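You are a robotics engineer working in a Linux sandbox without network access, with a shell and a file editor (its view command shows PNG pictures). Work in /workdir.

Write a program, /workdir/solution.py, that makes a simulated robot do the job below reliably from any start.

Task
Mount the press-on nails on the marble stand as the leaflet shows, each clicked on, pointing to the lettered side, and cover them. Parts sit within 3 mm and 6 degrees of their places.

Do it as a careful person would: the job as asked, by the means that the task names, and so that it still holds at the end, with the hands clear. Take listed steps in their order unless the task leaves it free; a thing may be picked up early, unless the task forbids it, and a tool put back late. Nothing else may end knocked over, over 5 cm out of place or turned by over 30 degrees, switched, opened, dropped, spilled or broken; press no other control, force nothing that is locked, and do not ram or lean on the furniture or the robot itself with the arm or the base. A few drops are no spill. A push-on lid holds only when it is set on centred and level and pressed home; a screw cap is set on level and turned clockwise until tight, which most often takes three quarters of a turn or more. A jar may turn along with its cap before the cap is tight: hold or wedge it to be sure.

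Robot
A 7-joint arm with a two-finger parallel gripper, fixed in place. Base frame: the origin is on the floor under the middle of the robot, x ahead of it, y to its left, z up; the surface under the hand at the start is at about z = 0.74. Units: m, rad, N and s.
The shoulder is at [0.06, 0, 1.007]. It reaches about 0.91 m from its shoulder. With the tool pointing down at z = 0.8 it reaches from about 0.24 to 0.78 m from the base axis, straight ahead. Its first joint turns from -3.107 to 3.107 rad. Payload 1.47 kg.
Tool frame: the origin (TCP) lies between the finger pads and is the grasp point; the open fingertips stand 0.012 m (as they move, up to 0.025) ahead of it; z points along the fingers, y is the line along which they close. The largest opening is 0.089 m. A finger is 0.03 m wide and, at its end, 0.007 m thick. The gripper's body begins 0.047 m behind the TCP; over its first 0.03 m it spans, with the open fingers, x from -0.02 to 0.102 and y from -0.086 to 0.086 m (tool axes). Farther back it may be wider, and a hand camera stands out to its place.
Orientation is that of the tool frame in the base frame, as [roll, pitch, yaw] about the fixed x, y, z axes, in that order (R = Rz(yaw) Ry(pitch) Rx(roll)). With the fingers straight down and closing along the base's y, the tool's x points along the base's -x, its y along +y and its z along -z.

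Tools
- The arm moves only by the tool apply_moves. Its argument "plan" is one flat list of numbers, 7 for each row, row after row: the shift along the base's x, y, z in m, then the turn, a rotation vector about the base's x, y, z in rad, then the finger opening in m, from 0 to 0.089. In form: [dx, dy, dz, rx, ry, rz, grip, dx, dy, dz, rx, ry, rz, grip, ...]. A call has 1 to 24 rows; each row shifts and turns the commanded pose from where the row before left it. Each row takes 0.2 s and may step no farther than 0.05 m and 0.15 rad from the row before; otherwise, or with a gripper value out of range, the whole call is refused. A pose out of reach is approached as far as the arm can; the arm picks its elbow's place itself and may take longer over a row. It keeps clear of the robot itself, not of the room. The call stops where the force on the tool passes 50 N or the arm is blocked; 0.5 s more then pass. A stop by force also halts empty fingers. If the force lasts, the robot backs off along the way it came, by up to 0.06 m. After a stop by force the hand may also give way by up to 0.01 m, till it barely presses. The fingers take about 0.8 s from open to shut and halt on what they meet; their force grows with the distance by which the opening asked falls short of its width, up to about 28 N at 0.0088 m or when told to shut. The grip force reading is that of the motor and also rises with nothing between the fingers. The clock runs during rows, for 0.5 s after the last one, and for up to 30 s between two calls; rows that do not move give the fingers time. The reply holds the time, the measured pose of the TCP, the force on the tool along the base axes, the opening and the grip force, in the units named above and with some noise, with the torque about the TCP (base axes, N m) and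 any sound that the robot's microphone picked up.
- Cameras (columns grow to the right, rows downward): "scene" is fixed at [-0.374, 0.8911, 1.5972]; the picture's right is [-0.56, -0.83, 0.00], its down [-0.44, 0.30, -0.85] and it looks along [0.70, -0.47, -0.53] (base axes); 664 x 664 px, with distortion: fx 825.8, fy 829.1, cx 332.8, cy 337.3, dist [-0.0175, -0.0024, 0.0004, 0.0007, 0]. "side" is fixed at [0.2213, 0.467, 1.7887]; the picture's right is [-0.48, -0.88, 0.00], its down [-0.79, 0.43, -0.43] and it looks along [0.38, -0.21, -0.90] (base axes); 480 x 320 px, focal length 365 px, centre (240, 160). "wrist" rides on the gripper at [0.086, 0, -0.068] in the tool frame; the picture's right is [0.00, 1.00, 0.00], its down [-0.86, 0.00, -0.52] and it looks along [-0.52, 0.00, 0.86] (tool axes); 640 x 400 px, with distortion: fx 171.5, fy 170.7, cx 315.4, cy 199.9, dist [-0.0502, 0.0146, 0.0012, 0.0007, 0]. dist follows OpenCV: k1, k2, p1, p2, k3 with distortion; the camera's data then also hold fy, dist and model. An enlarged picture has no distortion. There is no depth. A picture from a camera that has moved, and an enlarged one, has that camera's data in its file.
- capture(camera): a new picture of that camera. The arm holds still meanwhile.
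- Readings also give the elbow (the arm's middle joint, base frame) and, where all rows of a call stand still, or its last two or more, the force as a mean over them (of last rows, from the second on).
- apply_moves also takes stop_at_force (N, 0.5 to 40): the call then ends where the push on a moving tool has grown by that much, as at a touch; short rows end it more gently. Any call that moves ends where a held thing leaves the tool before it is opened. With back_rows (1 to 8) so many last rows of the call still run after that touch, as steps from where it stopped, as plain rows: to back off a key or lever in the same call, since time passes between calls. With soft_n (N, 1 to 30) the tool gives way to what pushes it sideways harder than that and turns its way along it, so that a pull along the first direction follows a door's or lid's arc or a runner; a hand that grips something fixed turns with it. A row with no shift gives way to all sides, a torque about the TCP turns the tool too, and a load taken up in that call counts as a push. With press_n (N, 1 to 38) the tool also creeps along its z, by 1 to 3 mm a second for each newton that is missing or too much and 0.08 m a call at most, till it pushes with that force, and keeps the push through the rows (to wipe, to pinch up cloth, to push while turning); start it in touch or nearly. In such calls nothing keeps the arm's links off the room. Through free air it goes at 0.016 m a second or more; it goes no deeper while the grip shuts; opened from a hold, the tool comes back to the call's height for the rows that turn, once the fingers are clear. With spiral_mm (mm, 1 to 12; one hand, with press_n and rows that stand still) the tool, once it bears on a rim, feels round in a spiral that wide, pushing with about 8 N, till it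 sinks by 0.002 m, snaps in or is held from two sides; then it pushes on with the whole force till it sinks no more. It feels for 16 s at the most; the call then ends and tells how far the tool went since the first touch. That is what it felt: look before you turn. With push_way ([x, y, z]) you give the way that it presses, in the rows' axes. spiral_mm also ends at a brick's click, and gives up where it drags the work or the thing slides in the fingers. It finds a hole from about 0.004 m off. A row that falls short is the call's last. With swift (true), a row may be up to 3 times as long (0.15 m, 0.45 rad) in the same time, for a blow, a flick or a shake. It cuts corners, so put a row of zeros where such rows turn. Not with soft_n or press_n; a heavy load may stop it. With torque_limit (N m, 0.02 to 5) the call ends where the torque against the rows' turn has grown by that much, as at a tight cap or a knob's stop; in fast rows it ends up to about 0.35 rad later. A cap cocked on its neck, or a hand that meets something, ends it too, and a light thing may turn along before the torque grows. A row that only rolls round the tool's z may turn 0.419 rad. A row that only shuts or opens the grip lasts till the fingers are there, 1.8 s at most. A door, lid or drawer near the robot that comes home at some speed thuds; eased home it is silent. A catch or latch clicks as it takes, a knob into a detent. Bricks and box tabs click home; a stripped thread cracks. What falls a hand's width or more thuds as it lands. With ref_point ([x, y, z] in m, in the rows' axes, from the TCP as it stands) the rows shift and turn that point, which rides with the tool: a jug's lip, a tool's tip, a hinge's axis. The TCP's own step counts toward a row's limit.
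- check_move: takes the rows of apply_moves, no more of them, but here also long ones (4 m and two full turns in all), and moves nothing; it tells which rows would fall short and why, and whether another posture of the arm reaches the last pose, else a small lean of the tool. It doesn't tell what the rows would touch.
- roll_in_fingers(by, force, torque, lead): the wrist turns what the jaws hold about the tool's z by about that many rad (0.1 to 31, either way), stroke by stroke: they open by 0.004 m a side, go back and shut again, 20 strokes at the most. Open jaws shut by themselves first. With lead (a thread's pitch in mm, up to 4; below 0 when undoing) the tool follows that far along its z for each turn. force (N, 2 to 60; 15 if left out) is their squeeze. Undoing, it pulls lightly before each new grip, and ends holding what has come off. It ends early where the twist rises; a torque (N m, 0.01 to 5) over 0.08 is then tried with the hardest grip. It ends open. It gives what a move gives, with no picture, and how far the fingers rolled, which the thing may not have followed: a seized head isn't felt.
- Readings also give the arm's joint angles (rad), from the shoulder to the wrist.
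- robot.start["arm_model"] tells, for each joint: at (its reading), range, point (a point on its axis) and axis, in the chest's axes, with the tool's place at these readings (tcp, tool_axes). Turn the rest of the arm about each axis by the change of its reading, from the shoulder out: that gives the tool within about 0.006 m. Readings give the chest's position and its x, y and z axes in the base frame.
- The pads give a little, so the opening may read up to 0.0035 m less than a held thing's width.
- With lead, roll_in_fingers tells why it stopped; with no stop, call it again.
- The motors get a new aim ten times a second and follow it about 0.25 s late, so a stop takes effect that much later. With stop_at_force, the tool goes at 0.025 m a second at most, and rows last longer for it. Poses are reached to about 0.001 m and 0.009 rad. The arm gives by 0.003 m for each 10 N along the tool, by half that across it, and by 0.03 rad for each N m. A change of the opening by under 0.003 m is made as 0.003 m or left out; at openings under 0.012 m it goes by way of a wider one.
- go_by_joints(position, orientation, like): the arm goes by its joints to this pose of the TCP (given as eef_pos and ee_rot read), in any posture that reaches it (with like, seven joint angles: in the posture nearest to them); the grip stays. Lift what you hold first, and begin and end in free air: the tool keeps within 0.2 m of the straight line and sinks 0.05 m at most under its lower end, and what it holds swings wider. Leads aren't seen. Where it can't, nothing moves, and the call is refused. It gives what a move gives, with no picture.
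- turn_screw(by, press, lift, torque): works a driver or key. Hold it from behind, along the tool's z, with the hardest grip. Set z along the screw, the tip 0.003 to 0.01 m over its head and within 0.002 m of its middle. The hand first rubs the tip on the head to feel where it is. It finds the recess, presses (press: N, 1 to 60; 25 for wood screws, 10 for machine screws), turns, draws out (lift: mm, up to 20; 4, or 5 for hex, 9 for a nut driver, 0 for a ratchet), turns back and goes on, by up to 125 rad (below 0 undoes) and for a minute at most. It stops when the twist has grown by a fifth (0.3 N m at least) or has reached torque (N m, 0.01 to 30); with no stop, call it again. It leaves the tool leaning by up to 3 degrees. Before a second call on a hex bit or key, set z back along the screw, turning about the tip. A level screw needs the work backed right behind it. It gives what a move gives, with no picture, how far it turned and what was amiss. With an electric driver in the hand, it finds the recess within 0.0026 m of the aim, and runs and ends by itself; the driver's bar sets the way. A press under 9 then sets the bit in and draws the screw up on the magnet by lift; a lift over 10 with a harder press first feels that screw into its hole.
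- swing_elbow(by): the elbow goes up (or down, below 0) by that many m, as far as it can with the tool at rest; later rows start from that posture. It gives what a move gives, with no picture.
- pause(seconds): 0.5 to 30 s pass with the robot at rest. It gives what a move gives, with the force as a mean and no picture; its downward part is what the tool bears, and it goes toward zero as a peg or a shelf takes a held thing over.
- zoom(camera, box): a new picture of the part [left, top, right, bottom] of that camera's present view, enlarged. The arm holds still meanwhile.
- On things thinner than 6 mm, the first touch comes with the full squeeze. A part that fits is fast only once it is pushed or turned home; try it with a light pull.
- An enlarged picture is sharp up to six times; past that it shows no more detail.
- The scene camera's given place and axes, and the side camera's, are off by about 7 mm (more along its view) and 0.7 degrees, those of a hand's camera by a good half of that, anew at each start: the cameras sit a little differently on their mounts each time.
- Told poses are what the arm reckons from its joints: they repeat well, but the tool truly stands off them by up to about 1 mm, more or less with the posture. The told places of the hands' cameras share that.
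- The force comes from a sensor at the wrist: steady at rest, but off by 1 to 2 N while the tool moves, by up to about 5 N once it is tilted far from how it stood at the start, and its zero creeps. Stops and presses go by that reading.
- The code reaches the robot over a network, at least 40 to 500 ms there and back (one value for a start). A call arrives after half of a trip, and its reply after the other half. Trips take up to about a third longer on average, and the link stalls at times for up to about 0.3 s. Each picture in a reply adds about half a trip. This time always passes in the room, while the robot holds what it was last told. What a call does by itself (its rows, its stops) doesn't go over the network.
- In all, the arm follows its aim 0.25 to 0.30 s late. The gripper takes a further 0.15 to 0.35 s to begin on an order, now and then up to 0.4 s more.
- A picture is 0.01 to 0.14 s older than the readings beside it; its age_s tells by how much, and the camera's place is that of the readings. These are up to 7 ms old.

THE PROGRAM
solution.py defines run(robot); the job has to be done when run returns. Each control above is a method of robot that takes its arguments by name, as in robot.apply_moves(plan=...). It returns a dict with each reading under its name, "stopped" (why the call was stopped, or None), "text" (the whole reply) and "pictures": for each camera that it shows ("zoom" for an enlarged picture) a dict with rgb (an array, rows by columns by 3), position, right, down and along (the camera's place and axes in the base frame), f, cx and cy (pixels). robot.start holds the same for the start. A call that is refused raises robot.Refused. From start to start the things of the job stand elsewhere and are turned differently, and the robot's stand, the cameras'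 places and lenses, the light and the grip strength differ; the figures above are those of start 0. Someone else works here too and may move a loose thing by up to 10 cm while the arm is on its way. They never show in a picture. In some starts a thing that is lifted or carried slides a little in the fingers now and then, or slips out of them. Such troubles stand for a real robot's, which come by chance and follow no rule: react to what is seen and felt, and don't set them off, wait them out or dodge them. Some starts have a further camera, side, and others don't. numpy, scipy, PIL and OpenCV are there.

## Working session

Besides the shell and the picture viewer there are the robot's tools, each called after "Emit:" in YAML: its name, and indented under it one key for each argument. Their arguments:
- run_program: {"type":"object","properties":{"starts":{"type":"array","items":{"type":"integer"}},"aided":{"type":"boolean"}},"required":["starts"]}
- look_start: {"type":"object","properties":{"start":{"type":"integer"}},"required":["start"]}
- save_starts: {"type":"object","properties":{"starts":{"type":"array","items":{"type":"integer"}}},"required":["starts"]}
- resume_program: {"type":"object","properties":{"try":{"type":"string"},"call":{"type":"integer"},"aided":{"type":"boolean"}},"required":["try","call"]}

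Start 0 reads:
time: 0.0
eef_pos: [0.3772, 0.0329, 1.0814]
ee_rot: [-3.142, 0.0, -3.141]
ft_force: [0.0, 0.0, 0.0]
moment: [0.0, 0.0, 0.0]
width: 0.0888
grip_force: 0.0
joint angles: [1.391, -0.941, -0.761, 2.159, -0.599, 1.731, -2.37]
elbow: [0.057, -0.2171, 1.21]
chest position: [-0.0, -0.0001, 1.0069]
chest axes: [[1.0, 0.0, 0.0], [0.0, 1.0, 0.0], [0.0, 0.0, 1.0]]
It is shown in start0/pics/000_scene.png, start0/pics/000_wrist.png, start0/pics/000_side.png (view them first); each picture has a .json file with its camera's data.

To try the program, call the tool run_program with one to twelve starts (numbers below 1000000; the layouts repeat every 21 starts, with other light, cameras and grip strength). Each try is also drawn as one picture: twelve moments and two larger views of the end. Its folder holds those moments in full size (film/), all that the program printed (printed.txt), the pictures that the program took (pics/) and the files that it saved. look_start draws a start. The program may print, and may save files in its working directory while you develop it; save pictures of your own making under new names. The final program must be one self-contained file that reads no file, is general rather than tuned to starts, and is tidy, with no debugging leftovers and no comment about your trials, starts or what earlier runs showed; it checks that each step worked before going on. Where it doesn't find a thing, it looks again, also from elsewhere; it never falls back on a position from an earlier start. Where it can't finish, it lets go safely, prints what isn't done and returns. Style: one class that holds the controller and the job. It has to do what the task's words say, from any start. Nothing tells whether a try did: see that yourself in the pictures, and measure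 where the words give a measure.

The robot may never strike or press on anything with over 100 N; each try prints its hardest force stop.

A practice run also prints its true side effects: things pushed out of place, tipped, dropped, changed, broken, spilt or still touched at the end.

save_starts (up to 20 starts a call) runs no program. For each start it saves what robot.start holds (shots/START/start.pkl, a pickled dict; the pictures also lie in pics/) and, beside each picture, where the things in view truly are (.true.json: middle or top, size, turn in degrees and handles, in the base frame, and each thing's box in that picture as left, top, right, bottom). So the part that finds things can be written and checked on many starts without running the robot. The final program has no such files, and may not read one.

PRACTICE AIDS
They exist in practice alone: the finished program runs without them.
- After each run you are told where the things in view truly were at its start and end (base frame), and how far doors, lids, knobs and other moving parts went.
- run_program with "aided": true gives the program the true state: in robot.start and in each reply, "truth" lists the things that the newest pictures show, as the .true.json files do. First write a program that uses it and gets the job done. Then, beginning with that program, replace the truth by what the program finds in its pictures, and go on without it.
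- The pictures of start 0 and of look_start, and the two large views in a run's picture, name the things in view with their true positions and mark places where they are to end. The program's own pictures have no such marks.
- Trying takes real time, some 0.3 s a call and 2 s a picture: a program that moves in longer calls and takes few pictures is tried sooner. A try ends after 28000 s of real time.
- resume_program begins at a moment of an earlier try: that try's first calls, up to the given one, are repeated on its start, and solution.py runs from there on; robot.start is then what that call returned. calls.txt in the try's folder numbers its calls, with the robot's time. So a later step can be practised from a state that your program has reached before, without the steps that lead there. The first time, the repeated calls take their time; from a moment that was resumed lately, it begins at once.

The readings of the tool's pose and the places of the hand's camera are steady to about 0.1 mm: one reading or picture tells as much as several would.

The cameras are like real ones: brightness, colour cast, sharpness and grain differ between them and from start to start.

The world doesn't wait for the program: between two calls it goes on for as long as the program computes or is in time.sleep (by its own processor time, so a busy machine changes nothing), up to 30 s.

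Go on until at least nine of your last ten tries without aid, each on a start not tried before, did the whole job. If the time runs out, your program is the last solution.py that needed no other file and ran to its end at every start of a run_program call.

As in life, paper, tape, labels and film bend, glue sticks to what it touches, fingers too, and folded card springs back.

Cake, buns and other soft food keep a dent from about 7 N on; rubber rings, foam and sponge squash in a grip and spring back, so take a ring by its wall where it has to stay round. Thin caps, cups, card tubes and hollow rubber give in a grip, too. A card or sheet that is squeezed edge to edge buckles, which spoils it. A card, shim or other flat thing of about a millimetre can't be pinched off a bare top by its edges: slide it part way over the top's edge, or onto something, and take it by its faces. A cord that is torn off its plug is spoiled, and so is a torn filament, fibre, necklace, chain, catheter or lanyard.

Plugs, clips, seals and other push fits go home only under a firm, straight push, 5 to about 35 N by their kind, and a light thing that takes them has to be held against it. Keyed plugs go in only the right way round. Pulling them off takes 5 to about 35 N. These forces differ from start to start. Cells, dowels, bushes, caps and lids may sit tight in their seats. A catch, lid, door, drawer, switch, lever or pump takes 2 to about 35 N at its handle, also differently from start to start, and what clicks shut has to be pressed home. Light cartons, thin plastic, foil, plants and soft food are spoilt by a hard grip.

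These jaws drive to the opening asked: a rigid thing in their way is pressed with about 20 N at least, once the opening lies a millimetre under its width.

```bash
cd /workdir; ls -laR . | head -50; for f in start0/pics/*.json; do echo $f; cat $f; echo; done; nproc; python3 -V
```

```text
.:
total 16
drwxr-xr-x  4 agent agent 4096 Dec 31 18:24 .
drwxr-xr-x 22 root  root  4096 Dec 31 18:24 ..
drwxr-xr-x  2 agent agent 4096 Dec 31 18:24 pics
drwxr-xr-x  3 agent agent 4096 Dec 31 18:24 start0

./pics:
total 8
drwxr-xr-x 2 agent agent 4096 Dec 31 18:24 .
drwxr-xr-x 4 agent agent 4096 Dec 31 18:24 ..

./start0:
total 12
drwxr-xr-x 3 agent agent 4096 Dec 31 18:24 .
drwxr-xr-x 4 agent agent 4096 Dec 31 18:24 ..
drwxr-xr-x 2 agent agent 4096 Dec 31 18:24 pics

./start0/pics:
total 1272
drwxr-xr-x 2 agent agent   4096 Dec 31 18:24 .
drwxr-xr-x 3 agent agent   4096 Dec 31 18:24 ..
-rw-r--r-- 1 agent agent    277 Jan  1  1970 000_scene.json
-rw-r--r-- 1 agent agent 660859 Jan  1  1970 000_scene.png
-rw-r--r-- 1 agent agent    198 Jan  1  1970 000_side.json
-rw-r--r-- 1 agent agent 275831 Jan  1  1970 000_side.png
-rw-r--r-- 1 agent agent    275 Jan  1  1970 000_wrist.json
-rw-r--r-- 1 agent agent 338608 Jan  1  1970 000_wrist.png
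start0/pics/000_scene.json
{"position": [-0.374, 0.8911, 1.5972], "right": [-0.5555, -0.8315, 0.0], "down": [-0.4425, 0.2957, -0.8466], "along": [0.704, -0.4703, -0.5322], "f": 825.8, "cx": 332.8, "cy": 337.3, "fy": 829.1, "dist": [-0.0175, -0.0024, 0.0004, 0.0007, 0], "model": "radial", "age_s": 0.072}
start0/pics/000_side.json
{"position": [0.2213, 0.467, 1.7887], "right": [-0.4782, -0.8783, 0.0], "down": [-0.7927, 0.4316, -0.4305], "along": [0.3781, -0.2059, -0.9026], "f": 365.3, "cx": 240.0, "cy": 160.0, "age_s": 0.076}
start0/pics/000_wrist.json
{"position": [0.2898, 0.0325, 1.1486], "right": [0.0012, 1.0, -0.0002], "down": [0.8559, -0.0009, 0.5171], "along": [0.5171, -0.0008, -0.8559], "f": 171.5, "cx": 315.4, "cy": 199.9, "fy": 170.7, "dist": [-0.0502, 0.0146, 0.0012, 0.0007, 0], "model": "radial", "age_s": 0.085}
2
Python 3.13.15
```

View /workdir/start0/pics/000_scene.png

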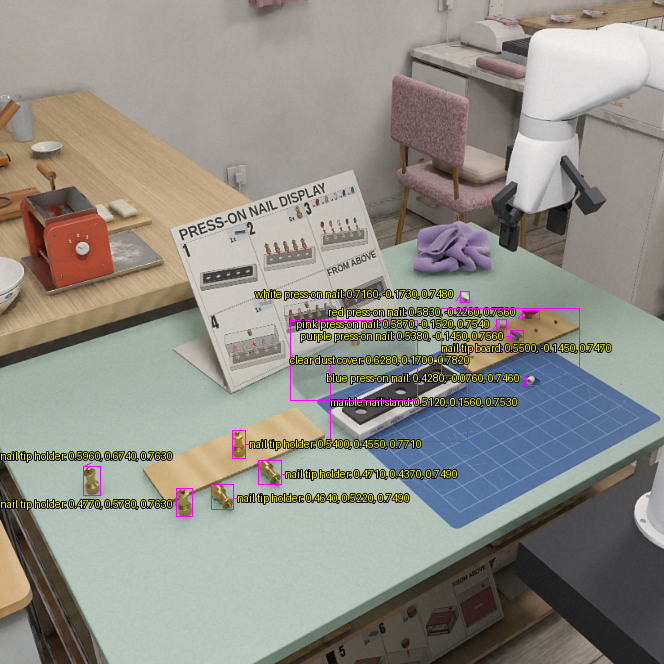

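View /workdir/start0/pics/000_wrist.png

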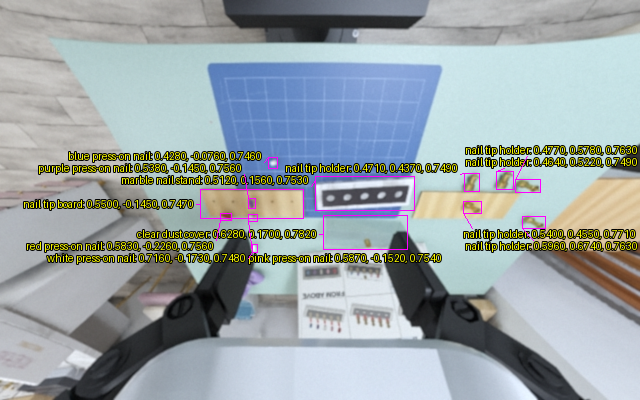

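View /workdir/start0/pics/000_side.png

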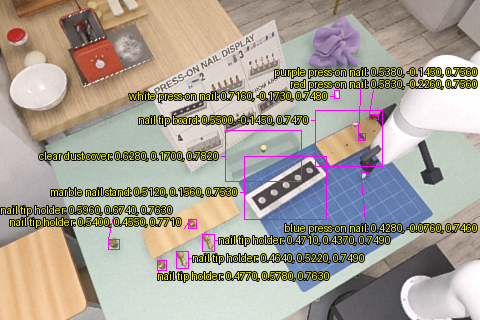

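Emit:
save_starts:
  starts: [0,1,2,3,4,5,6,7,8,9,10,11,12,13,14,15,16,17,18,19]

```text
shots/0: start.pkl, pics/000_scene.true.json, pics/000_wrist.true.json, pics/000_side.true.json
shots/1: start.pkl, pics/000_scene.true.json, pics/000_wrist.true.json, pics/000_side.true.json
shots/2: start.pkl, pics/000_scene.true.json, pics/000_wrist.true.json, pics/000_side.true.json
shots/3: start.pkl, pics/000_scene.true.json, pics/000_wrist.true.json, pics/000_side.true.json
shots/4: start.pkl, pics/000_scene.true.json, pics/000_wrist.true.json, pics/000_side.true.json
shots/5: start.pkl, pics/000_scene.true.json, pics/000_wrist.true.json, pics/000_side.true.json
shots/6: start.pkl, pics/000_scene.true.json, pics/000_wrist.true.json, pics/000_side.true.json
shots/7: start.pkl, pics/000_scene.true.json, pics/000_wrist.true.json, pics/000_side.true.json
shots/8: start.pkl, pics/000_scene.true.json, pics/000_wrist.true.json, pics/000_side.true.json
shots/9: start.pkl, pics/000_scene.true.json, pics/000_wrist.true.json, pics/000_side.true.json
shots/10: start.pkl, pics/000_scene.true.json, pics/000_wrist.true.json, pics/000_side.true.json
shots/11: start.pkl, pics/000_scene.true.json, pics/000_wrist.true.json, pics/000_side.true.json
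shots/12: start.pkl, pics/000_scene.true.json, pics/000_wrist.true.json, pics/000_side.true.json
shots/13: start.pkl, pics/000_scene.true.json, pics/000_wrist.true.json, pics/000_side.true.json
shots/14: start.pkl, pics/000_scene.true.json, pics/000_wrist.true.json, pics/000_side.true.json
shots/15: start.pkl, pics/000_scene.true.json, pics/000_wrist.true.json, pics/000_side.true.json
shots/16: start.pkl, pics/000_scene.true.json, pics/000_wrist.true.json, pics/000_side.true.json
shots/17: start.pkl, pics/000_scene.true.json, pics/000_wrist.true.json, pics/000_side.true.json
shots/18: start.pkl, pics/000_scene.true.json, pics/000_wrist.true.json, pics/000_side.true.json
shots/19: start.pkl, pics/000_scene.true.json, pics/000_wrist.true.json, pics/000_side.true.json
```

Emit:
look_start:
  start: 1

```text
time: 0.0
eef_pos: [0.3196, 0.3765, 1.0546]
ee_rot: [-3.141, 0.0, -3.138]
ft_force: [0.0, 0.0, 0.0]
moment: [0.0, 0.0, 0.0]
width: 0.0888
grip_force: 0.0
joint angles: [0.953, -0.077, 0.014, 1.874, 0.002, 1.344, -2.178]
elbow: [0.0769, 0.0251, 1.3032]
chest position: [-0.0, -0.0, 1.0071]
chest axes: [[1.0, 0.0, 0.0], [0.0, 1.0, 0.0], [0.0, 0.0, 1.0]]
pictures: runs/002_start1/pics/000_scene.png, runs/002_start1/pics/000_wrist.png, runs/002_start1/pics/000_side.png
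```

```bash
cd /workdir; cat shots/0/pics/000_scene.true.json; echo; ls shots/0/pics; python3 -c "
import pickle
d=pickle.load(open('shots/0/start.pkl','rb'))
for k,v in d.items():
    if k=='pictures':
        for c,p in v.items(): print(c,{a:(b if a!='rgb' else b.shape) for a,b in p.items()})
    else: print(k,v)
"; pip list 2>/dev/null; free -g
```

```text
{"time_s": 0.0, "things": [{"name": "marble nail stand", "centre": [0.512, 0.156, 0.753], "size": [0.25, 0.08, 0.027], "yaw": -86.0, "tilt": 0, "foot_top_z": [0.74, 0.767], "box": [330, 359, 467, 441]}, {"name": "nail tip holder", "centre": [0.464, 0.522, 0.749], "size": [0.02, 0.02, 0.046], "yaw": 89.0, "tilt": 92, "foot_top_z": [0.735, 0.764], "box": [211, 484, 233, 509]}, {"name": "nail tip holder", "centre": [0.477, 0.578, 0.763], "size": [0.02, 0.02, 0.046], "yaw": 12.0, "tilt": 0, "foot_top_z": [0.74, 0.786], "box": [176, 488, 192, 516]}, {"name": "nail tip holder", "centre": [0.54, 0.455, 0.771], "size": [0.02, 0.02, 0.046], "yaw": -90.0, "tilt": 0, "foot_top_z": [0.748, 0.794], "box": [232, 430, 245, 458]}, {"name": "nail tip holder", "centre": [0.596, 0.674, 0.763], "size": [0.02, 0.02, 0.046], "yaw": -117.0, "tilt": 0, "foot_top_z": [0.74, 0.786], "box": [83, 466, 100, 495]}, {"name": "nail tip holder", "centre": [0.471, 0.437, 0.749], "size": [0.02, 0.02, 0.046], "yaw": -94.0, "tilt": 92, "foot_top_z": [0.735, 0.764], "box": [258, 460, 281, 484]}, {"name": "clear dust cover", "centre": [0.628, 0.17, 0.782], "size": [0.228, 0.056, 0.084], "yaw": -95.0, "tilt": 0, "foot_top_z": [0.74, 0.824], "box": [290, 320, 417, 400]}, {"name": "red press-on nail", "centre": [0.583, -0.226, 0.756], "size": [0.016, 0.033, 0.017], "yaw": -26.0, "tilt": 0, "foot_top_z": [0.748, 0.765], "box": [522, 310, 539, 319]}, {"name":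 "pink press-on nail", "centre": [0.587, -0.152, 0.754], "size": [0.013, 0.03, 0.017], "yaw": -87.0, "tilt": 89, "foot_top_z": [0.747, 0.761], "box": [496, 319, 506, 329]}, {"name": "white press-on nail", "centre": [0.716, -0.173, 0.748], "size": [0.014, 0.032, 0.017], "yaw": -109.0, "tilt": 0, "foot_top_z": [0.74, 0.757], "box": [460, 291, 469, 302]}, {"name": "purple press-on nail", "centre": [0.538, -0.145, 0.756], "size": [0.013, 0.03, 0.017], "yaw": -90.0, "tilt": 0, "foot_top_z": [0.748, 0.765], "box": [510, 330, 523, 341]}, {"name": "blue press-on nail", "centre": [0.428, -0.076, 0.746], "size": [0.012, 0.026, 0.017], "yaw": 125.0, "tilt": 94, "foot_top_z": [0.739, 0.753], "box": [526, 375, 541, 385]}, {"name": "nail tip board", "centre": [0.55, -0.145, 0.747], "size": [0.28, 0.09, 0.015], "yaw": -90.0, "tilt": 0, "foot_top_z": [0.74, 0.755], "box": [441, 308, 579, 375]}]}
000_scene.json
000_scene.png
000_scene.true.json
000_side.json
000_side.png
000_side.true.json
000_wrist.json
000_wrist.png
000_wrist.true.json
stopped None
text time: 0.0
eef_pos: [0.3772, 0.0329, 1.0814]
ee_rot: [-3.142, 0.0, -3.141]
ft_force: [0.0, 0.0, 0.0]
moment: [0.0, 0.0, 0.0]
width: 0.0888
grip_force: 0.0
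joint angles: [1.391, -0.941, -0.761, 2.159, -0.599, 1.731, -2.37]
elbow: [0.057, -0.2171, 1.21]
chest position: [-0.0, -0.0001, 1.0069]
chest axes: [[1.0, 0.0, 0.0], [0.0, 1.0, 0.0], [0.0, 0.0, 1.0]]
time 0.0
eef_pos [0.3772, 0.0329, 1.0814]
ee_rot [-3.142, 0.0, -3.141]
ft_force [0.0, 0.0, 0.0]
moment [0.0, 0.0, 0.0]
width 0.0888
grip_force 0.0
joint angles [1.391, -0.941, -0.761, 2.159, -0.599, 1.731, -2.37]
elbow [0.057, -0.2171, 1.21]
chest position [-0.0, -0.0001, 1.0069]
chest axes [[1.0, 0.0, 0.0], [0.0, 1.0, 0.0], [0.0, 0.0, 1.0]]
scene {'position': array([-0.374 ,  0.8911,  1.5972]), 'right': array([-0.5555, -0.8315,  0.    ]), 'down': array([-0.4425,  0.2957, -0.8466]), 'along': array([ 0.704 , -0.4703, -0.5322]), 'f': 825.8, 'cx': 332.8, 'cy': 337.3, 'fy': 829.1, 'dist': array([-0.0175, -0.0024,  0.0004,  0.0007,  0.    ]), 'model': 'radial', 'age_s': 0.072, 'rgb': (664, 664, 3)}
wrist {'position': array([0.2898, 0.0325, 1.1486]), 'right': array([ 1.2e-03,  1.0e+00, -2.0e-04]), 'down': array([ 0.8559, -0.0009,  0.5171]), 'along': array([ 5.171e-01, -8.000e-04, -8.559e-01]), 'f': 171.5, 'cx': 315.4, 'cy': 199.9, 'fy': 170.7, 'dist': array([-0.0502,  0.0146,  0.0012,  0.0007,  0.    ]), 'model': 'radial', 'age_s': 0.085, 'rgb': (400, 640, 3)}
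side {'position': array([0.2213, 0.467 , 1.7887]), 'right': array([-0.4782, -0.8783,  0.    ]), 'down': array([-0.7927,  0.4316, -0.4305]), 'along': array([ 0.3781, -0.2059, -0.9026]), 'f': 365.3, 'cx': 240.0, 'cy': 160.0, 'age_s': 0.076, 'rgb': (320, 480, 3)}
arm_model {'at': [1.39068, -0.94021, -0.76009, 2.15915, -0.59935, 1.73189, -2.37033], 'range': [[-3.05433, 3.05433], [-2.02458, 2.05949], [-3.05433, 3.05433], [-0.05236, 3.15905], [-3.05433, 3.05433], [-1.65806, 3.10669], [-3.05433, 3.05433]], 'point': [[0.06, 0.0, 0.0], [0.06, 0.0, 0.0], [0.0176, -0.2328, 0.1728], [0.0572, -0.2172, 0.2035], [0.3228, -0.02, 0.3214], [0.3228, -0.02, 0.3214], [0.3773, 0.0328, 0.2243]], 'axis': [[0.0, 0.0, 1.0], [-0.9838, 0.1792, 0.0], [-0.1447, -0.7946, 0.5896], [-0.6402, 0.5296, 0.5565], [0.7079, 0.688, 0.1597], [-0.6969, 0.7172, -0.0005], [-0.0002, -0.0009, -1.0]], 'slides': [False, False, False, False, False, False, False], 'tcp': [0.3772, 0.0327, 0.0745], 'tool_axes': [[-1.0, 0.0002, 0.0002], [0.0002, 1.0, -0.0009], [-0.0002, -0.0009, -1.0]]}
               total        used        free      shared  buff/cache   available
Mem:               3           0           3           0           0           3
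Swap:              0           0           0
```

View /workdir/runs/002_start1/pics/000_scene.png

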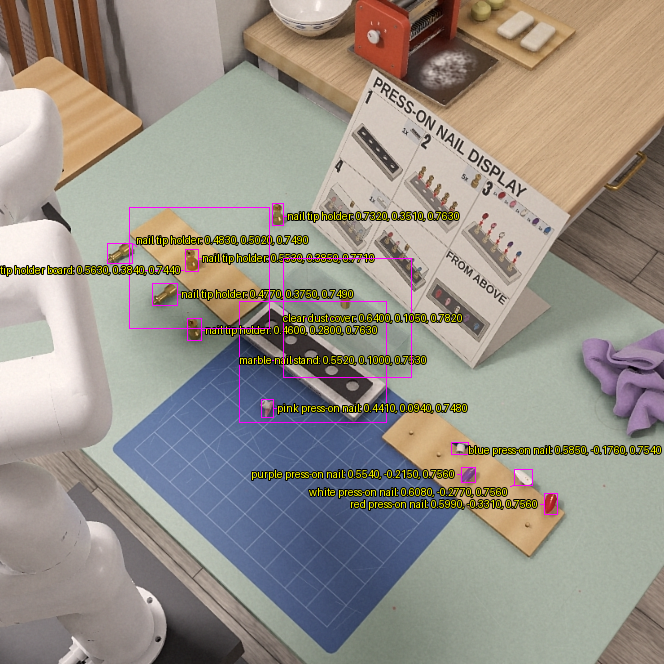

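```bash
cd /workdir; cat > dump.py <<'E'
import json,glob,pickle,sys
import numpy as np
for s in range(21):
    try: d=pickle.load(open(f'shots/{s}/start.pkl','rb'))
    except: continue
    th={}
    for f in glob.glob(f'shots/{s}/pics/*.true.json'):
        for t in json.load(open(f))['things']:
            th[(t['name'],tuple(t['centre']))]=t
    print('==',s,d['eef_pos'],d['chest position'],list(d['pictures']),np.round(d['pictures']['scene']['position'],2),d['pictures']['scene']['f'],d['pictures']['wrist']['f'])
    for k in sorted(th):
        t=th[k]; print('  ',t['name'][:16].ljust(16),t['centre'],[round(1000*x) for x in t['size']],int(t['yaw']),t['tilt'])
E
python3 dump.py | head -150
python3 -c "
from PIL import Image
for part in range(2):
    W=Image.new('RGB',(400*4,400*3))
    for i in range(10):
        W.paste(Image.open(f'shots/{part*10+i}/pics/000_scene.png').resize((400,400)),((i%4)*400,(i//4)*400))
    W.save(f'pics/m{part}.png')
"
```

```text
== 0 [0.3772, 0.0329, 1.0814] [-0.0, -0.0001, 1.0069] ['scene', 'wrist', 'side'] [-0.37  0.89  1.6 ] 825.8 171.5
   blue press-on na [0.428, -0.076, 0.746] [12, 26, 17] 125 94
   clear dust cover [0.628, 0.17, 0.782] [228, 56, 84] -95 0
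   marble nail stan [0.512, 0.156, 0.753] [250, 80, 27] -86 0
   nail tip board   [0.55, -0.145, 0.747] [280, 90, 15] -90 0
   nail tip holder  [0.464, 0.522, 0.749] [20, 20, 46] 89 92
   nail tip holder  [0.471, 0.437, 0.749] [20, 20, 46] -94 92
   nail tip holder  [0.477, 0.578, 0.763] [20, 20, 46] 12 0
   nail tip holder  [0.54, 0.455, 0.771] [20, 20, 46] -90 0
   nail tip holder  [0.596, 0.674, 0.763] [20, 20, 46] -117 0
   pink press-on na [0.587, -0.152, 0.754] [13, 30, 17] -87 89
   purple press-on  [0.538, -0.145, 0.756] [13, 30, 17] -90 0
   red press-on nai [0.583, -0.226, 0.756] [16, 33, 17] -26 0
   white press-on n [0.716, -0.173, 0.748] [14, 32, 17] -109 0
== 1 [0.3196, 0.3765, 1.0546] [-0.0, -0.0, 1.0071] ['scene', 'wrist', 'side'] [ 0.02 -0.43  1.95] 871.0 171.5
   blue press-on na [0.585, -0.176, 0.754] [12, 26, 17] 13 94
   clear dust cover [0.64, 0.105, 0.782] [228, 56, 84] -90 0
   marble nail stan [0.552, 0.1, 0.753] [250, 80, 27] -89 0
   nail tip holder  [0.46, 0.28, 0.763] [20, 20, 46] 23 0
   nail tip holder  [0.477, 0.375, 0.749] [20, 20, 46] -83 92
   nail tip holder  [0.483, 0.502, 0.749] [20, 20, 46] -91 92
   nail tip holder  [0.553, 0.385, 0.771] [20, 20, 46] -94 0
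   nail tip holder  [0.732, 0.351, 0.763] [20, 20, 46] -154 0
   pink press-on na [0.441, 0.094, 0.748] [13, 30, 17] 116 136
   purple press-on  [0.554, -0.215, 0.756] [13, 30, 17] -91 0
   red press-on nai [0.599, -0.331, 0.756] [16, 33, 17] -73 0
   tip holder board [0.563, 0.384, 0.744] [280, 90, 8] -94 0
   white press-on n [0.608, -0.277, 0.756] [14, 32, 17] 176 0
== 2 [0.4548, 0.0859, 1.0024] [-0.0001, 0.0001, 1.0068] ['scene', 'wrist', 'side'] [ 0.28 -0.75  1.42] 761.6 171.5
   blue press-on na [0.533, -0.227, 0.754] [12, 26, 17] -140 94
   clear dust cover [0.642, -0.001, 0.782] [228, 56, 84] -92 0
   marble nail stan [0.535, -0.011, 0.753] [250, 80, 27] -86 0
   nail display lea [0.813, 0.002, 0.873] [420, 193, 265] -82 0
   nail tip holder  [0.519, 0.283, 0.771] [20, 20, 46] -90 0
   nail tip holder  [0.543, 0.24, 0.771] [20, 20, 46] 101 0
   nail tip holder  [0.62, 0.435, 0.763] [20, 20, 46] -67 0
   nail tip holder  [0.653, 0.208, 0.763] [20, 20, 46] 3 0
   nail tip holder  [0.745, 0.258, 0.763] [20, 20, 46] 96 0
   pink press-on na [0.454, -0.118, 0.748] [13, 30, 17] -8 136
   purple press-on  [0.545, -0.295, 0.756] [13, 30, 17] -92 0
   red press-on nai [0.767, -0.256, 0.748] [16, 33, 17] 135 0
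   tip holder board [0.529, 0.283, 0.744] [280, 90, 8] -90 0
   white press-on n [0.576, -0.413, 0.756] [14, 32, 17] -144 0
== 3 [0.4114, 0.1215, 1.0537] [-0.0, -0.0001, 1.0069] ['scene', 'wrist', 'side'] [-0.08 -0.83  1.63] 871.0 171.5
   blue press-on na [0.416, 0.014, 0.746] [12, 26, 17] 0 94
   clear dust cover [0.656, 0.149, 0.782] [228, 56, 84] -104 0
   marble nail stan [0.517, 0.16, 0.753] [250, 80, 27] -100 0
   nail tip board   [0.55, -0.145, 0.747] [280, 90, 15] -90 0
   nail tip holder  [0.411, 0.475, 0.763] [20, 20, 46] -38 0
   nail tip holder  [0.481, 0.571, 0.749] [20, 20, 46] 86 92
   nail tip holder  [0.563, 0.484, 0.771] [20, 20, 46] -84 0
   nail tip holder  [0.592, 0.589, 0.771] [20, 20, 46] 154 0
   nail tip holder  [0.761, 0.409, 0.763] [20, 20, 46] -118 0
   pink press-on na [0.61, -0.009, 0.746] [13, 30, 17] 56 88
   purple press-on  [0.538, -0.145, 0.756] [13, 30, 17] -90 0
   red press-on nai [0.589, -0.226, 0.756] [16, 33, 17] 17 0
   white press-on n [0.65, -0.362, 0.748] [14, 32, 17] 54 0
== 4 [0.4149, 0.3357, 1.0266] [-0.0, 0.0, 1.0069] ['scene', 'wrist', 'side'] [ 0.23 -0.4   1.66] 571.1 171.5
   blue press-on na [0.509, -0.029, 0.746] [12, 26, 17] -34 94
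   clear dust cover [0.708, 0.062, 0.782] [228, 56, 84] -84 0
   marble nail stan [0.593, 0.047, 0.753] [250, 80, 27] -92 0
   nail tip holder  [0.448, 0.338, 0.763] [20, 20, 46] 121 0
   nail tip holder  [0.585, 0.387, 0.771] [20, 20, 46] -89 0
   nail tip holder  [0.622, 0.287, 0.771] [20, 20, 46] 62 0
   nail tip holder  [0.698, 0.238, 0.763] [20, 20, 46] -168 0
   nail tip holder  [0.779, 0.431, 0.763] [20, 20, 46] 124 0
   pink press-on na [0.377, -0.142, 0.748] [13, 30, 17] 150 162
   purple press-on  [0.586, -0.244, 0.756] [13, 30, 17] -90 0
   red press-on nai [0.741, -0.183, 0.748] [16, 33, 17] 33 0
   tip holder board [0.595, 0.387, 0.744] [280, 90, 8] -89 0
   white press-on n [0.689, -0.344, 0.748] [14, 32, 17] 142 0
== 5 [0.4142, -0.1836, 1.0852] [0.0, 0.0, 1.007] ['scene', 'wrist', 'side'] [0.15 0.57 1.59] 696.3 171.5
   blue press-on na [0.58, -0.164, 0.754] [12, 26, 17] 110 94
   clear dust cover [0.65, 0.056, 0.782] [228, 56, 84] -90 0
   marble nail stan [0.532, 0.048, 0.753] [250, 80, 27] -89 0
   nail tip board   [0.55, -0.245, 0.747] [280, 90, 15] -90 0
   nail tip holder  [0.365, 0.298, 0.763] [20, 20, 46] -172 0
   nail tip holder  [0.452, 0.37, 0.763] [20, 20, 46] 173 0
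   nail tip holder  [0.54, 0.355, 0.771] [20, 20, 46] -90 0
   nail tip holder  [0.678, 0.453, 0.763] [20, 20, 46] -114 0
   nail tip holder  [0.692, 0.312, 0.763] [20, 20, 46] -61 0
   pink press-on na [0.418, -0.085, 0.748] [13, 30, 17] 179 136
   purple press-on  [0.538, -0.245, 0.756] [13, 30, 17] -90 0
   red press-on nai [0.745, -0.234, 0.748] [16, 33, 17] 156 0
   white press-on n [0.631, -0.177, 0.748] [14, 32, 17] 146 0
== 6 [0.3979, -0.2196, 1.0648] [-0.0001, 0.0, 1.0071] ['scene', 'wrist', 'side'] [0.13 0.82 1.75] 871.0 171.5
   blue press-on na [0.642, -0.262, 0.755] [12, 26, 17] -71 97
   clear dust cover [0.688, 0.02, 0.782] [228, 56, 84] -88 0
   marble nail stan [0.598, -0.001, 0.753] [250, 80, 27] -91 0
   nail tip board   [0.6, -0.295, 0.747] [280, 90, 15] -90 0
   nail tip holder  [0.52, 0.142, 0.75] [20, 20, 46] -31 92
   nail tip holder  [0.588, 0.305, 0.771] [20, 20, 46] -92 0
   nail tip holder  [0.596, 0.258, 0.771] [20, 20, 46] 2 0
   nail tip holder  [0.632, 0.393, 0.771] [20, 20, 46] -155 0
   nail tip holder  [0.704, 0.227, 0.763] [20, 20, 46] -109 0
   pink press-on na [0.478, -0.282, 0.748] [13, 30, 17] 16 136
   purple press-on  [0.588, -0.295, 0.756] [13, 30, 17] -90 0
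   red press-on nai [0.687, -0.316, 0.748] [16, 33, 17] 125 0
   white press-on n [0.641, -0.396, 0.756] [14, 32, 17] -119 0
== 7 [0.4386, 0.2158, 1.09] [0.0, 0.0002, 1.007] ['scene', 'wrist', 'side'] [ 0.14 -0.34  1.64] 613.9 171.5
   blue press-on na [0.623, -0.188, 0.746] [12, 26, 17] -112 90
   clear dust cover [0.648, 0.176, 0.782] [228, 56, 84] -93 0
   marble nail stan [0.538, 0.142, 0.753] [250, 80, 27] -96 0
   nail tip holder  [0.454, 0.474, 0.749] [20, 20, 46] -81 92
   nail tip holder  [0.527, 0.478, 0.771] [20, 20, 46] -82 0
   nail tip holder  [0.552, 0.556, 0.771] [20, 20, 46] 85 0
   nail tip holder  [0.65, 0.363, 0.763] [20, 20, 46] 42 0
   nail tip holder  [0.786, 0.409, 0.763] [20, 20, 46] -114 0
   pink press-on na [0.58, -0.056, 0.754] [13, 30, 17] -134 89
   purple press-on  [0.538, -0.145, 0.756] [13, 30, 17] -90 0
   red press-on nai [0.64, -0.221, 0.748] [16, 33, 17] 2 0
   tip holder board [0.537, 0.479, 0.744] [280, 90, 8] -82 0
   white press-on n [0.634, -0.328, 0.748] [14, 32, 17] -44 0
== 8 [0.4521, -0.1016, 1.063] [-0.0, -0.0002, 1.0069] ['scene', 'wrist', 'side'] [0.26 0.76 1.37] 662.9 171.5
   blue press-on na [0.679, -0.158, 0.754] [12, 26, 17] -52 94
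   clear dust cover [0.749, 0.068, 0.782] [228, 56, 84] -103 0
   marble nail stan [0.611, 0.047, 0.753] [250, 80, 27] -85 0
   nail tip board   [0.65, -0.245, 0.747] [280, 90, 15] -90 0
   nail tip holder  [0.489, 0.358, 0.763] [20, 20, 46] -116 0
   nail tip holder  [0.563, 0.233, 0.749] [20, 20, 46] -91 92
   nail tip holder  [0.64, 0.355, 0.771] [20, 20, 46] -90 0
   nail tip holder  [0.778, 0.35, 0.763] [20, 20, 46] 48 0
   nail tip holder  [0.791, 0.434, 0.763] [20, 20, 46] -126 0
   pink press-on na [0.631, -0.167, 0.754] [13, 30, 17] -13 89
   purple press-on  [0.638, -0.245, 0.756] [13, 30, 17] -90 0
   red press-on nai [0.751, -0.26, 0.748] [16, 33, 17] -149 0
   white press-on n [0.753, -0.177, 0.748] [14, 32, 17] 88 0
== 9 [0.4434, -0.2761, 1.0035] [-0.0002, -0.0001, 1.007] ['scene', 'wrist', 'side'] [0.17 0.92 1.84] 853.7 171.5
   blue press-on na [0.473, -0.368, 0.746] [12, 26, 17] 100 94
   clear dust cover [0.629, -0.086, 0.782] [228, 56, 84] -90 0
   marble nail stan [0.54, -0.095, 0.753] [250, 80, 27] -90 0
   nail display lea [0.803, -0.113, 0.873] [420, 193, 265] -96 0
   nail tip board   [0.55, -0.395, 0.747] [280, 90, 15] -90 0
   nail tip holder  [0.526, 0.197, 0.771] [20, 20, 46] -84 0
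   nail tip holder  [0.543, 0.465, 0.763] [20, 20, 46] 126 0
   nail tip holder  [0.589, 0.113, 0.771] [20, 20, 46] -29 0
   nail tip holder  [0.63, 0.416, 0.763] [20, 20, 46] 97 0
   nail tip holder  [0.724, 0.19, 0.763] [20, 20, 46] 170 0
   pink press-on na [0.447, -0.043, 0.748] [13, 30, 17] -72 136
   purple press-on  [0.538, -0.395, 0.756] [13, 30, 17] -90 0
   red press-on nai [0.693, -0.564, 0.748] [16, 33, 17] -178 0
   white press-on n [0.695, -0.387, 0.748] [14, 32, 17] 119 0
== 10 [0.3784, -0.0144, 1.094] [0.0002, -0.0001, 1.0067] ['scene', 'wrist', 'side'] [0.14 0.57 1.62] 666.3 171.5
   blue press-on na [0.465, -0.145, 0.746] [12, 26, 17] 144 94
   clear dust cover [0.65, 0.157, 0.782] [228, 56, 84] -93 0
   marble nail stan [0.538, 0.166, 0.753] [250, 80, 27] -84 0
   nail tip board   [0.567, -0.139, 0.747] [280, 90, 15] -90 0
   nail tip holder  [0.522, 0.41, 0.771] [20, 20, 46] -167 0
   nail tip holder  [0.537, 0.454, 0.771] [20, 20, 46] -87 0
   nail tip holder  [0.57, 0.502, 0.771] [20, 20, 46] 84 0Exception ignored on flushing sys.stdout:
BrokenPipeError: [Errno 32] Broken pipe
```

View /workdir/pics/m0.png

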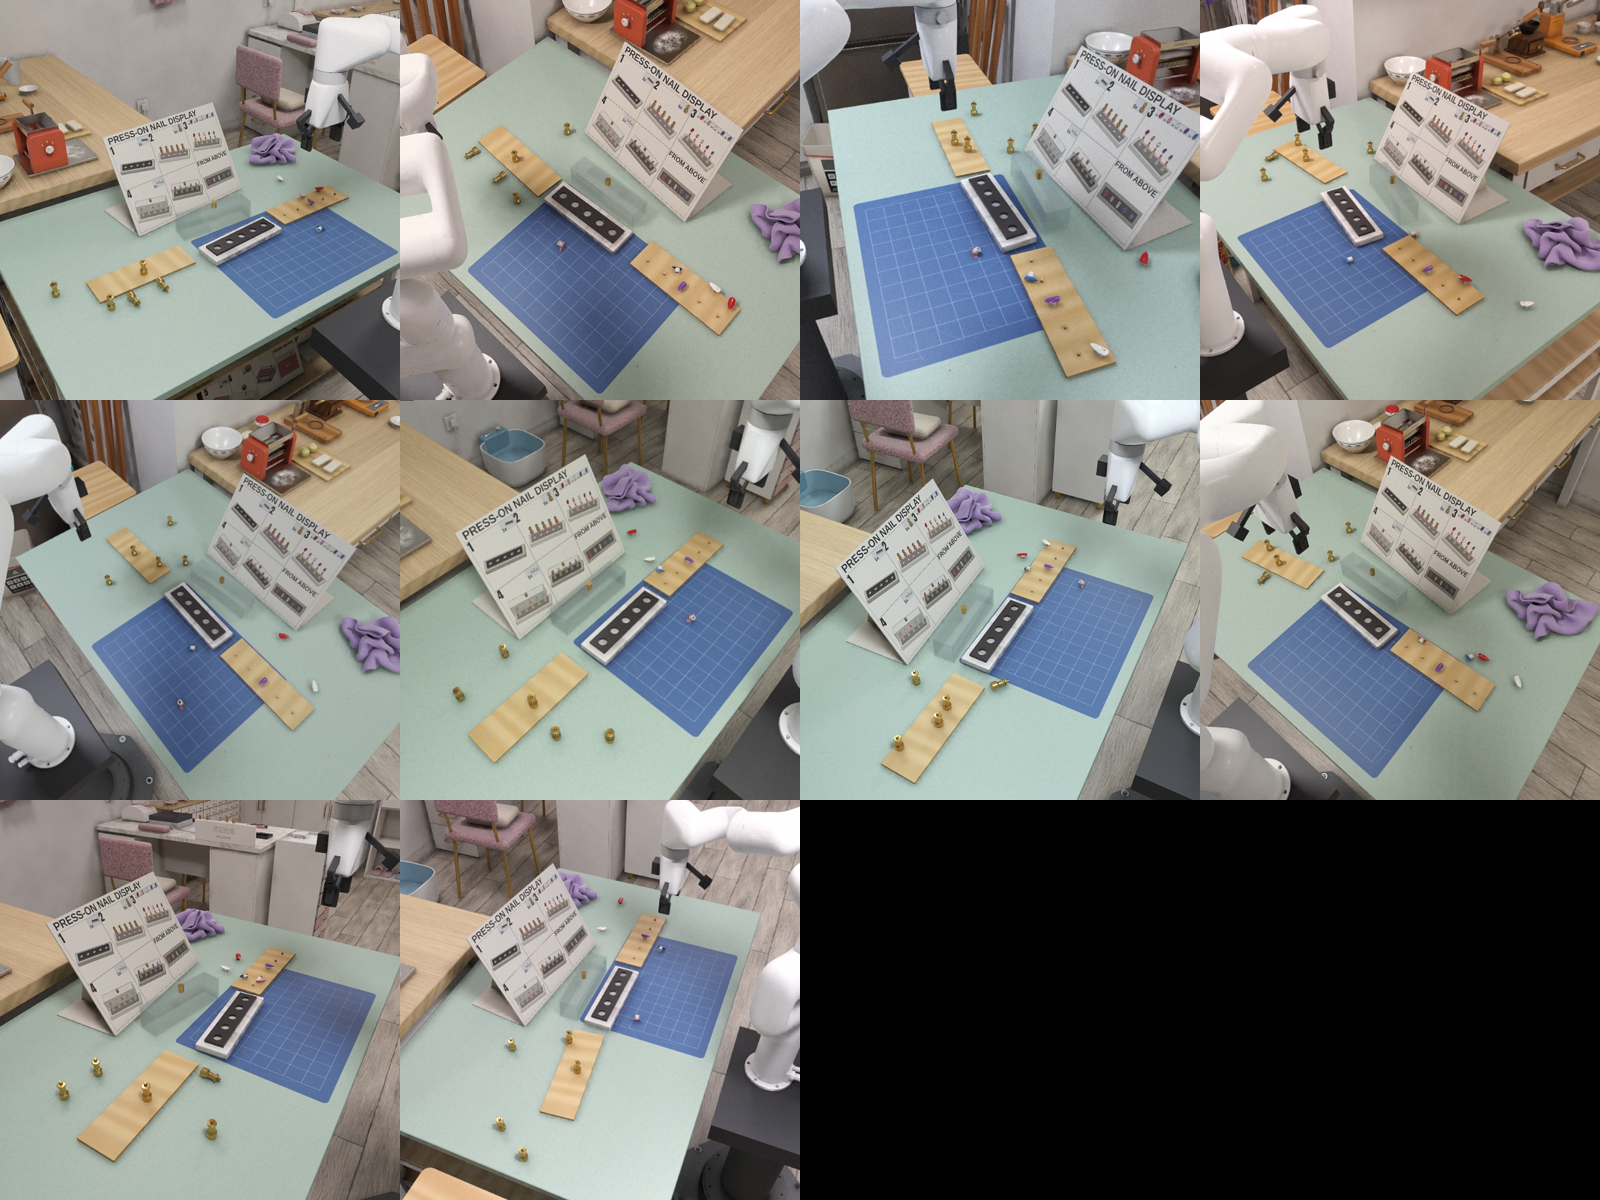

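```bash
cd /workdir; python3 dump.py | tail -n +141; cat > solution.py <<'E'
import numpy as np, cv2
from PIL import Image
def run(robot):
    S=robot.start
    print(S.get('truth'))
    def z(cam,box,name):
        r=robot.zoom(camera=cam,box=box)
        p=r['pictures']['zoom']
        print(name,r['text'],{k:(v if k!='rgb' else v.shape) for k,v in p.items()})
        Image.fromarray(p['rgb']).save(name+'.png')
    z('scene',[300,60,580,370],'leaf')
    z('scene',[450,140,580,290],'leaf3')
    z('scene',[400,240,510,360],'leaf6')
    z('scene',[310,150,450,300],'leaf4')
    z('scene',[240,280,400,430],'stand')
    z('scene',[440,420,570,530],'nails')
    z('scene',[100,230,220,350],'holders')
E
```

```text
   red press-on nai [0.693, -0.564, 0.748] [16, 33, 17] -178 0
   white press-on n [0.695, -0.387, 0.748] [14, 32, 17] 119 0
== 10 [0.3784, -0.0144, 1.094] [0.0002, -0.0001, 1.0067] ['scene', 'wrist', 'side'] [0.14 0.57 1.62] 666.3 171.5
   blue press-on na [0.465, -0.145, 0.746] [12, 26, 17] 144 94
   clear dust cover [0.65, 0.157, 0.782] [228, 56, 84] -93 0
   marble nail stan [0.538, 0.166, 0.753] [250, 80, 27] -84 0
   nail tip board   [0.567, -0.139, 0.747] [280, 90, 15] -90 0
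   nail tip holder  [0.522, 0.41, 0.771] [20, 20, 46] -167 0
   nail tip holder  [0.537, 0.454, 0.771] [20, 20, 46] -87 0
   nail tip holder  [0.57, 0.502, 0.771] [20, 20, 46] 84 0
   nail tip holder  [0.636, 0.423, 0.763] [20, 20, 46] -169 0
   nail tip holder  [0.65, 0.351, 0.763] [20, 20, 46] 28 0
   pink press-on na [0.441, -0.175, 0.748] [13, 30, 17] -43 136
   purple press-on  [0.555, -0.139, 0.756] [13, 30, 17] -90 0
   red press-on nai [0.676, -0.144, 0.748] [16, 33, 17] 13 0
   white press-on n [0.74, -0.335, 0.748] [14, 32, 17] -138 0
== 11 [0.4174, 0.3328, 1.0241] [-0.0001, -0.0, 1.007] ['scene', 'wrist', 'side'] [ 0.14 -0.6   1.49] 685.5 171.5
   blue press-on na [0.616, -0.249, 0.746] [12, 26, 17] -159 94
   clear dust cover [0.629, 0.067, 0.782] [228, 56, 84] -89 0
   marble nail stan [0.527, 0.055, 0.753] [250, 80, 27] -84 0
   nail tip holder  [0.449, 0.359, 0.763] [20, 20, 46] -137 0
   nail tip holder  [0.575, 0.34, 0.771] [20, 20, 46] -87 0
   nail tip holder  [0.585, 0.565, 0.763] [20, 20, 46] -79 0
   nail tip holder  [0.734, 0.274, 0.763] [20, 20, 46] 99 0
   nail tip holder  [0.748, 0.484, 0.763] [20, 20, 46] 82 0
   pink press-on na [0.579, -0.087, 0.748] [13, 30, 17] 81 136
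   purple press-on  [0.538, -0.245, 0.756] [13, 30, 17] -90 0
   red press-on nai [0.67, -0.376, 0.748] [16, 33, 17] -102 0
   tip holder board [0.585, 0.341, 0.744] [280, 90, 8] -87 0
   white press-on n [0.622, -0.308, 0.748] [14, 32, 17] 170 0
== 12 [0.4556, -0.0835, 1.0853] [0.0, 0.0001, 1.0071] ['scene', 'wrist', 'side'] [0.1  0.75 1.43] 667.2 171.5
   blue press-on na [0.559, -0.149, 0.754] [12, 26, 17] -81 94
   clear dust cover [0.64, 0.055, 0.782] [228, 56, 84] -90 0
   marble nail stan [0.545, 0.068, 0.753] [250, 80, 27] -85 0
   nail tip board   [0.55, -0.245, 0.747] [280, 90, 15] -90 0
   nail tip holder  [0.529, 0.426, 0.771] [20, 20, 46] 59 0
   nail tip holder  [0.54, 0.355, 0.771] [20, 20, 46] -90 0
   nail tip holder  [0.65, 0.33, 0.763] [20, 20, 46] -31 0
   nail tip holder  [0.665, 0.504, 0.763] [20, 20, 46] -44 0
   nail tip holder  [0.723, 0.306, 0.763] [20, 20, 46] 126 0
   pink press-on na [0.633, -0.184, 0.748] [13, 30, 17] 98 136
   purple press-on  [0.538, -0.245, 0.756] [13, 30, 17] -90 0
   red press-on nai [0.702, -0.326, 0.748] [16, 33, 17] -59 0
   white press-on n [0.661, -0.403, 0.748] [14, 32, 17] -178 0
== 13 [0.4573, 0.2758, 1.0267] [-0.0002, 0.0001, 1.007] ['scene', 'wrist', 'side'] [ 0.02 -0.41  1.6 ] 674.1 171.5
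   blue press-on na [0.467, -0.252, 0.746] [12, 26, 17] 77 94
   clear dust cover [0.623, 0.007, 0.782] [228, 56, 84] -93 0
   marble nail stan [0.52, 0.002, 0.753] [250, 80, 27] -91 0
   nail tip holder  [0.53, 0.288, 0.771] [20, 20, 46] -83 0
   nail tip holder  [0.56, 0.154, 0.771] [20, 20, 46] 77 0
   nail tip holder  [0.625, 0.476, 0.763] [20, 20, 46] 105 0
   nail tip holder  [0.654, 0.229, 0.763] [20, 20, 46] 47 0
   nail tip holder  [0.691, 0.51, 0.763] [20, 20, 46] 132 0
   pink press-on na [0.448, -0.085, 0.748] [13, 30, 17] 38 136
   purple press-on  [0.538, -0.295, 0.756] [13, 30, 17] -90 0
   red press-on nai [0.724, -0.221, 0.748] [16, 33, 17] 120 0
   tip holder board [0.54, 0.289, 0.744] [280, 90, 8] -83 0
   white press-on n [0.634, -0.375, 0.748] [14, 32, 17] 56 0
== 14 [0.4751, 0.0546, 0.9929] [0.0, 0.0001, 1.007] ['scene', 'wrist', 'side'] [ 0.43 -0.58  1.56] 723.0 171.5
   blue press-on na [0.483, -0.184, 0.746] [12, 26, 17] -74 94
   clear dust cover [0.644, -0.002, 0.782] [228, 56, 84] -99 0
   marble nail stan [0.521, 0.013, 0.753] [250, 80, 27] -83 0
   nail display lea [0.844, 0.035, 0.873] [420, 193, 265] -78 0
   nail tip board   [0.55, -0.295, 0.747] [280, 90, 15] -90 0
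   nail tip holder  [0.357, 0.189, 0.763] [20, 20, 46] -163 0
   nail tip holder  [0.54, 0.305, 0.771] [20, 20, 46] -90 0
   nail tip holder  [0.575, 0.209, 0.771] [20, 20, 46] 150 0
   nail tip holder  [0.614, 0.535, 0.763] [20, 20, 46] -77 0
   nail tip holder  [0.634, 0.231, 0.763] [20, 20, 46] -99 0
   pink press-on na [0.568, -0.337, 0.754] [13, 30, 17] -73 89
   purple press-on  [0.538, -0.295, 0.756] [13, 30, 17] -90 0
   red press-on nai [0.74, -0.304, 0.748] [16, 33, 17] -59 0
   tip holder board [0.55, 0.305, 0.744] [280, 90, 8] -90 0
   white press-on n [0.671, -0.289, 0.748] [14, 32, 17] -79 0
== 15 [0.2687, -0.2537, 1.0427] [-0.0, 0.0002, 1.007] ['scene', 'wrist', 'side'] [0.17 0.75 1.39] 722.2 171.5
   blue press-on na [0.551, -0.141, 0.747] [12, 26, 17] 122 134
   clear dust cover [0.642, 0.01, 0.782] [228, 56, 84] -99 0
   marble nail stan [0.54, 0.019, 0.753] [250, 80, 27] -91 0
   nail tip board   [0.55, -0.295, 0.747] [280, 90, 15] -90 0
   nail tip holder  [0.38, 0.286, 0.763] [20, 20, 46] -110 0
   nail tip holder  [0.545, 0.39, 0.771] [20, 20, 46] 88 0
   nail tip holder  [0.561, 0.303, 0.771] [20, 20, 46] -89 0
   nail tip holder  [0.661, 0.434, 0.763] [20, 20, 46] -147 0
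   nail tip holder  [0.679, 0.194, 0.763] [20, 20, 46] -123 0
   pink press-on na [0.616, -0.207, 0.748] [13, 30, 17] 28 162
   purple press-on  [0.538, -0.295, 0.756] [13, 30, 17] -90 0
   red press-on nai [0.663, -0.531, 0.748] [16, 33, 17] -89 0
   white press-on n [0.701, -0.284, 0.748] [14, 32, 17] -82 0
== 16 [0.4085, 0.3436, 1.0297] [-0.0, 0.0001, 1.007] ['scene', 'wrist', 'side'] [ 0.29 -0.5   1.57] 588.9 171.5
   blue press-on na [0.384, -0.06, 0.746] [12, 26, 17] 158 94
   clear dust cover [0.654, 0.007, 0.782] [228, 56, 84] -95 0
   marble nail stan [0.544, 0.009, 0.753] [250, 80, 27] -89 0
   nail tip holder  [0.374, 0.35, 0.763] [20, 20, 46] -20 0
   nail tip holder  [0.485, 0.174, 0.763] [20, 20, 46] -84 0
   nail tip holder  [0.563, 0.309, 0.771] [20, 20, 46] -91 0
   nail tip holder  [0.676, 0.236, 0.763] [20, 20, 46] -85 0
   nail tip holder  [0.711, 0.286, 0.763] [20, 20, 46] 73 0
   pink press-on na [0.45, 0.048, 0.748] [13, 30, 17] 117 136
   purple press-on  [0.538, -0.295, 0.756] [13, 30, 17] -90 0
   red press-on nai [0.66, -0.3, 0.748] [16, 33, 17] -105 0
   tip holder board [0.573, 0.309, 0.744] [280, 90, 8] -91 0
   white press-on n [0.752, -0.288, 0.748] [14, 32, 17] 159 0
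== 17 [0.4769, 0.2406, 0.9881] [-0.0001, 0.0, 1.007] ['scene', 'wrist', 'side'] [ 0.06 -0.68  1.8 ] 871.0 171.5
   blue press-on na [0.611, -0.109, 0.75] [12, 26, 17] 5 72
   clear dust cover [0.652, 0.155, 0.782] [228, 56, 84] -91 0
   marble nail stan [0.551, 0.149, 0.753] [250, 80, 27] -92 0
   nail display lea [0.832, 0.118, 0.873] [420, 193, 265] -84 0
   nail tip holder  [0.409, 0.483, 0.763] [20, 20, 46] -165 0
   nail tip holder  [0.472, 0.345, 0.763] [20, 20, 46] -106 0
   nail tip holder  [0.54, 0.455, 0.771] [20, 20, 46] -90 0
   nail tip holder  [0.636, 0.381, 0.749] [20, 20, 46] -77 92
   nail tip holder  [0.732, 0.455, 0.763] [20, 20, 46] 103 0
   pink press-on na [0.454, 0.143, 0.748] [13, 30, 17] -31 136
   purple press-on  [0.538, -0.145, 0.756] [13, 30, 17] -90 0
   red press-on nai [0.644, -0.206, 0.748] [16, 33, 17] 169 0
   tip holder board [0.55, 0.455, 0.744] [280, 90, 8] -90 0
   white press-on n [0.645, -0.291, 0.748] [14, 32, 17] 102 0
== 18 [0.3679, 0.1347, 1.0713] [0.0, 0.0001, 1.007] ['scene', 'wrist', 'side'] [ 0.12 -0.47  1.42] 596.9 171.5
   blue press-on na [0.427, 0.143, 0.746] [12, 26, 17] -12 94
   clear dust cover [0.657, 0.162, 0.782] [228, 56, 84] -99 0
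   marble nail stan [0.531, 0.158, 0.753] [250, 80, 27] -96 0
   nail tip holder  [0.433, 0.477, 0.763] [20, 20, 46] -10 0
   nail tip holder  [0.535, 0.455, 0.771] [20, 20, 46] -88 0
   nail tip holder  [0.574, 0.374, 0.771] [20, 20, 46] -13 0
   nail tip holder  [0.686, 0.348, 0.763] [20, 20, 46] 65 0
   nail tip holder  [0.774, 0.434, 0.763] [20, 20, 46] 150 0
   pink press-on na [0.372, 0.047, 0.748] [13, 30, 17] -173 136
   purple press-on  [0.538, -0.145, 0.756] [13, 30, 17] -90 0
   red press-on nai [0.653, -0.01, 0.748] [16, 33, 17] -161 0
   white press-on n [0.716, -0.231, 0.748] [14, 32, 17] -84 0
== 19 [0.3433, -0.3968, 1.0914] [0.0001, 0.0001, 1.0071] ['scene', 'wrist', 'side'] [-0.3   0.62  1.61] 871.0 171.5
   blue press-on na [0.429, -0.094, 0.746] [12, 26, 17] 84 94
   clear dust cover [0.651, -0.054, 0.782] [228, 56, 84] -84 0
   marble nail stan [0.53, -0.047, 0.753] [250, 80, 27] -87 0
   nail tip board   [0.55, -0.345, 0.747] [280, 90, 15] -90 0
   nail tip holder  [0.361, 0.181, 0.763] [20, 20, 46] -12 0
   nail tip holder  [0.54, 0.255, 0.771] [20, 20, 46] -90 0
   nail tip holder  [0.591, 0.366, 0.771] [20, 20, 46] -96 0
   nail tip holder  [0.648, 0.186, 0.763] [20, 20, 46] -117 0
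   nail tip holder  [0.687, 0.265, 0.763] [20, 20, 46] -22 0
   pink press-on na [0.594, -0.329, 0.754] [13, 30, 17] 79 88
   purple press-on  [0.538, -0.345, 0.756] [13, 30, 17] -90 0
   red press-on nai [0.774, -0.328, 0.748] [16, 33, 17] 104 0
   white press-on n [0.687, -0.29, 0.748] [14, 32, 17] 179 0
```

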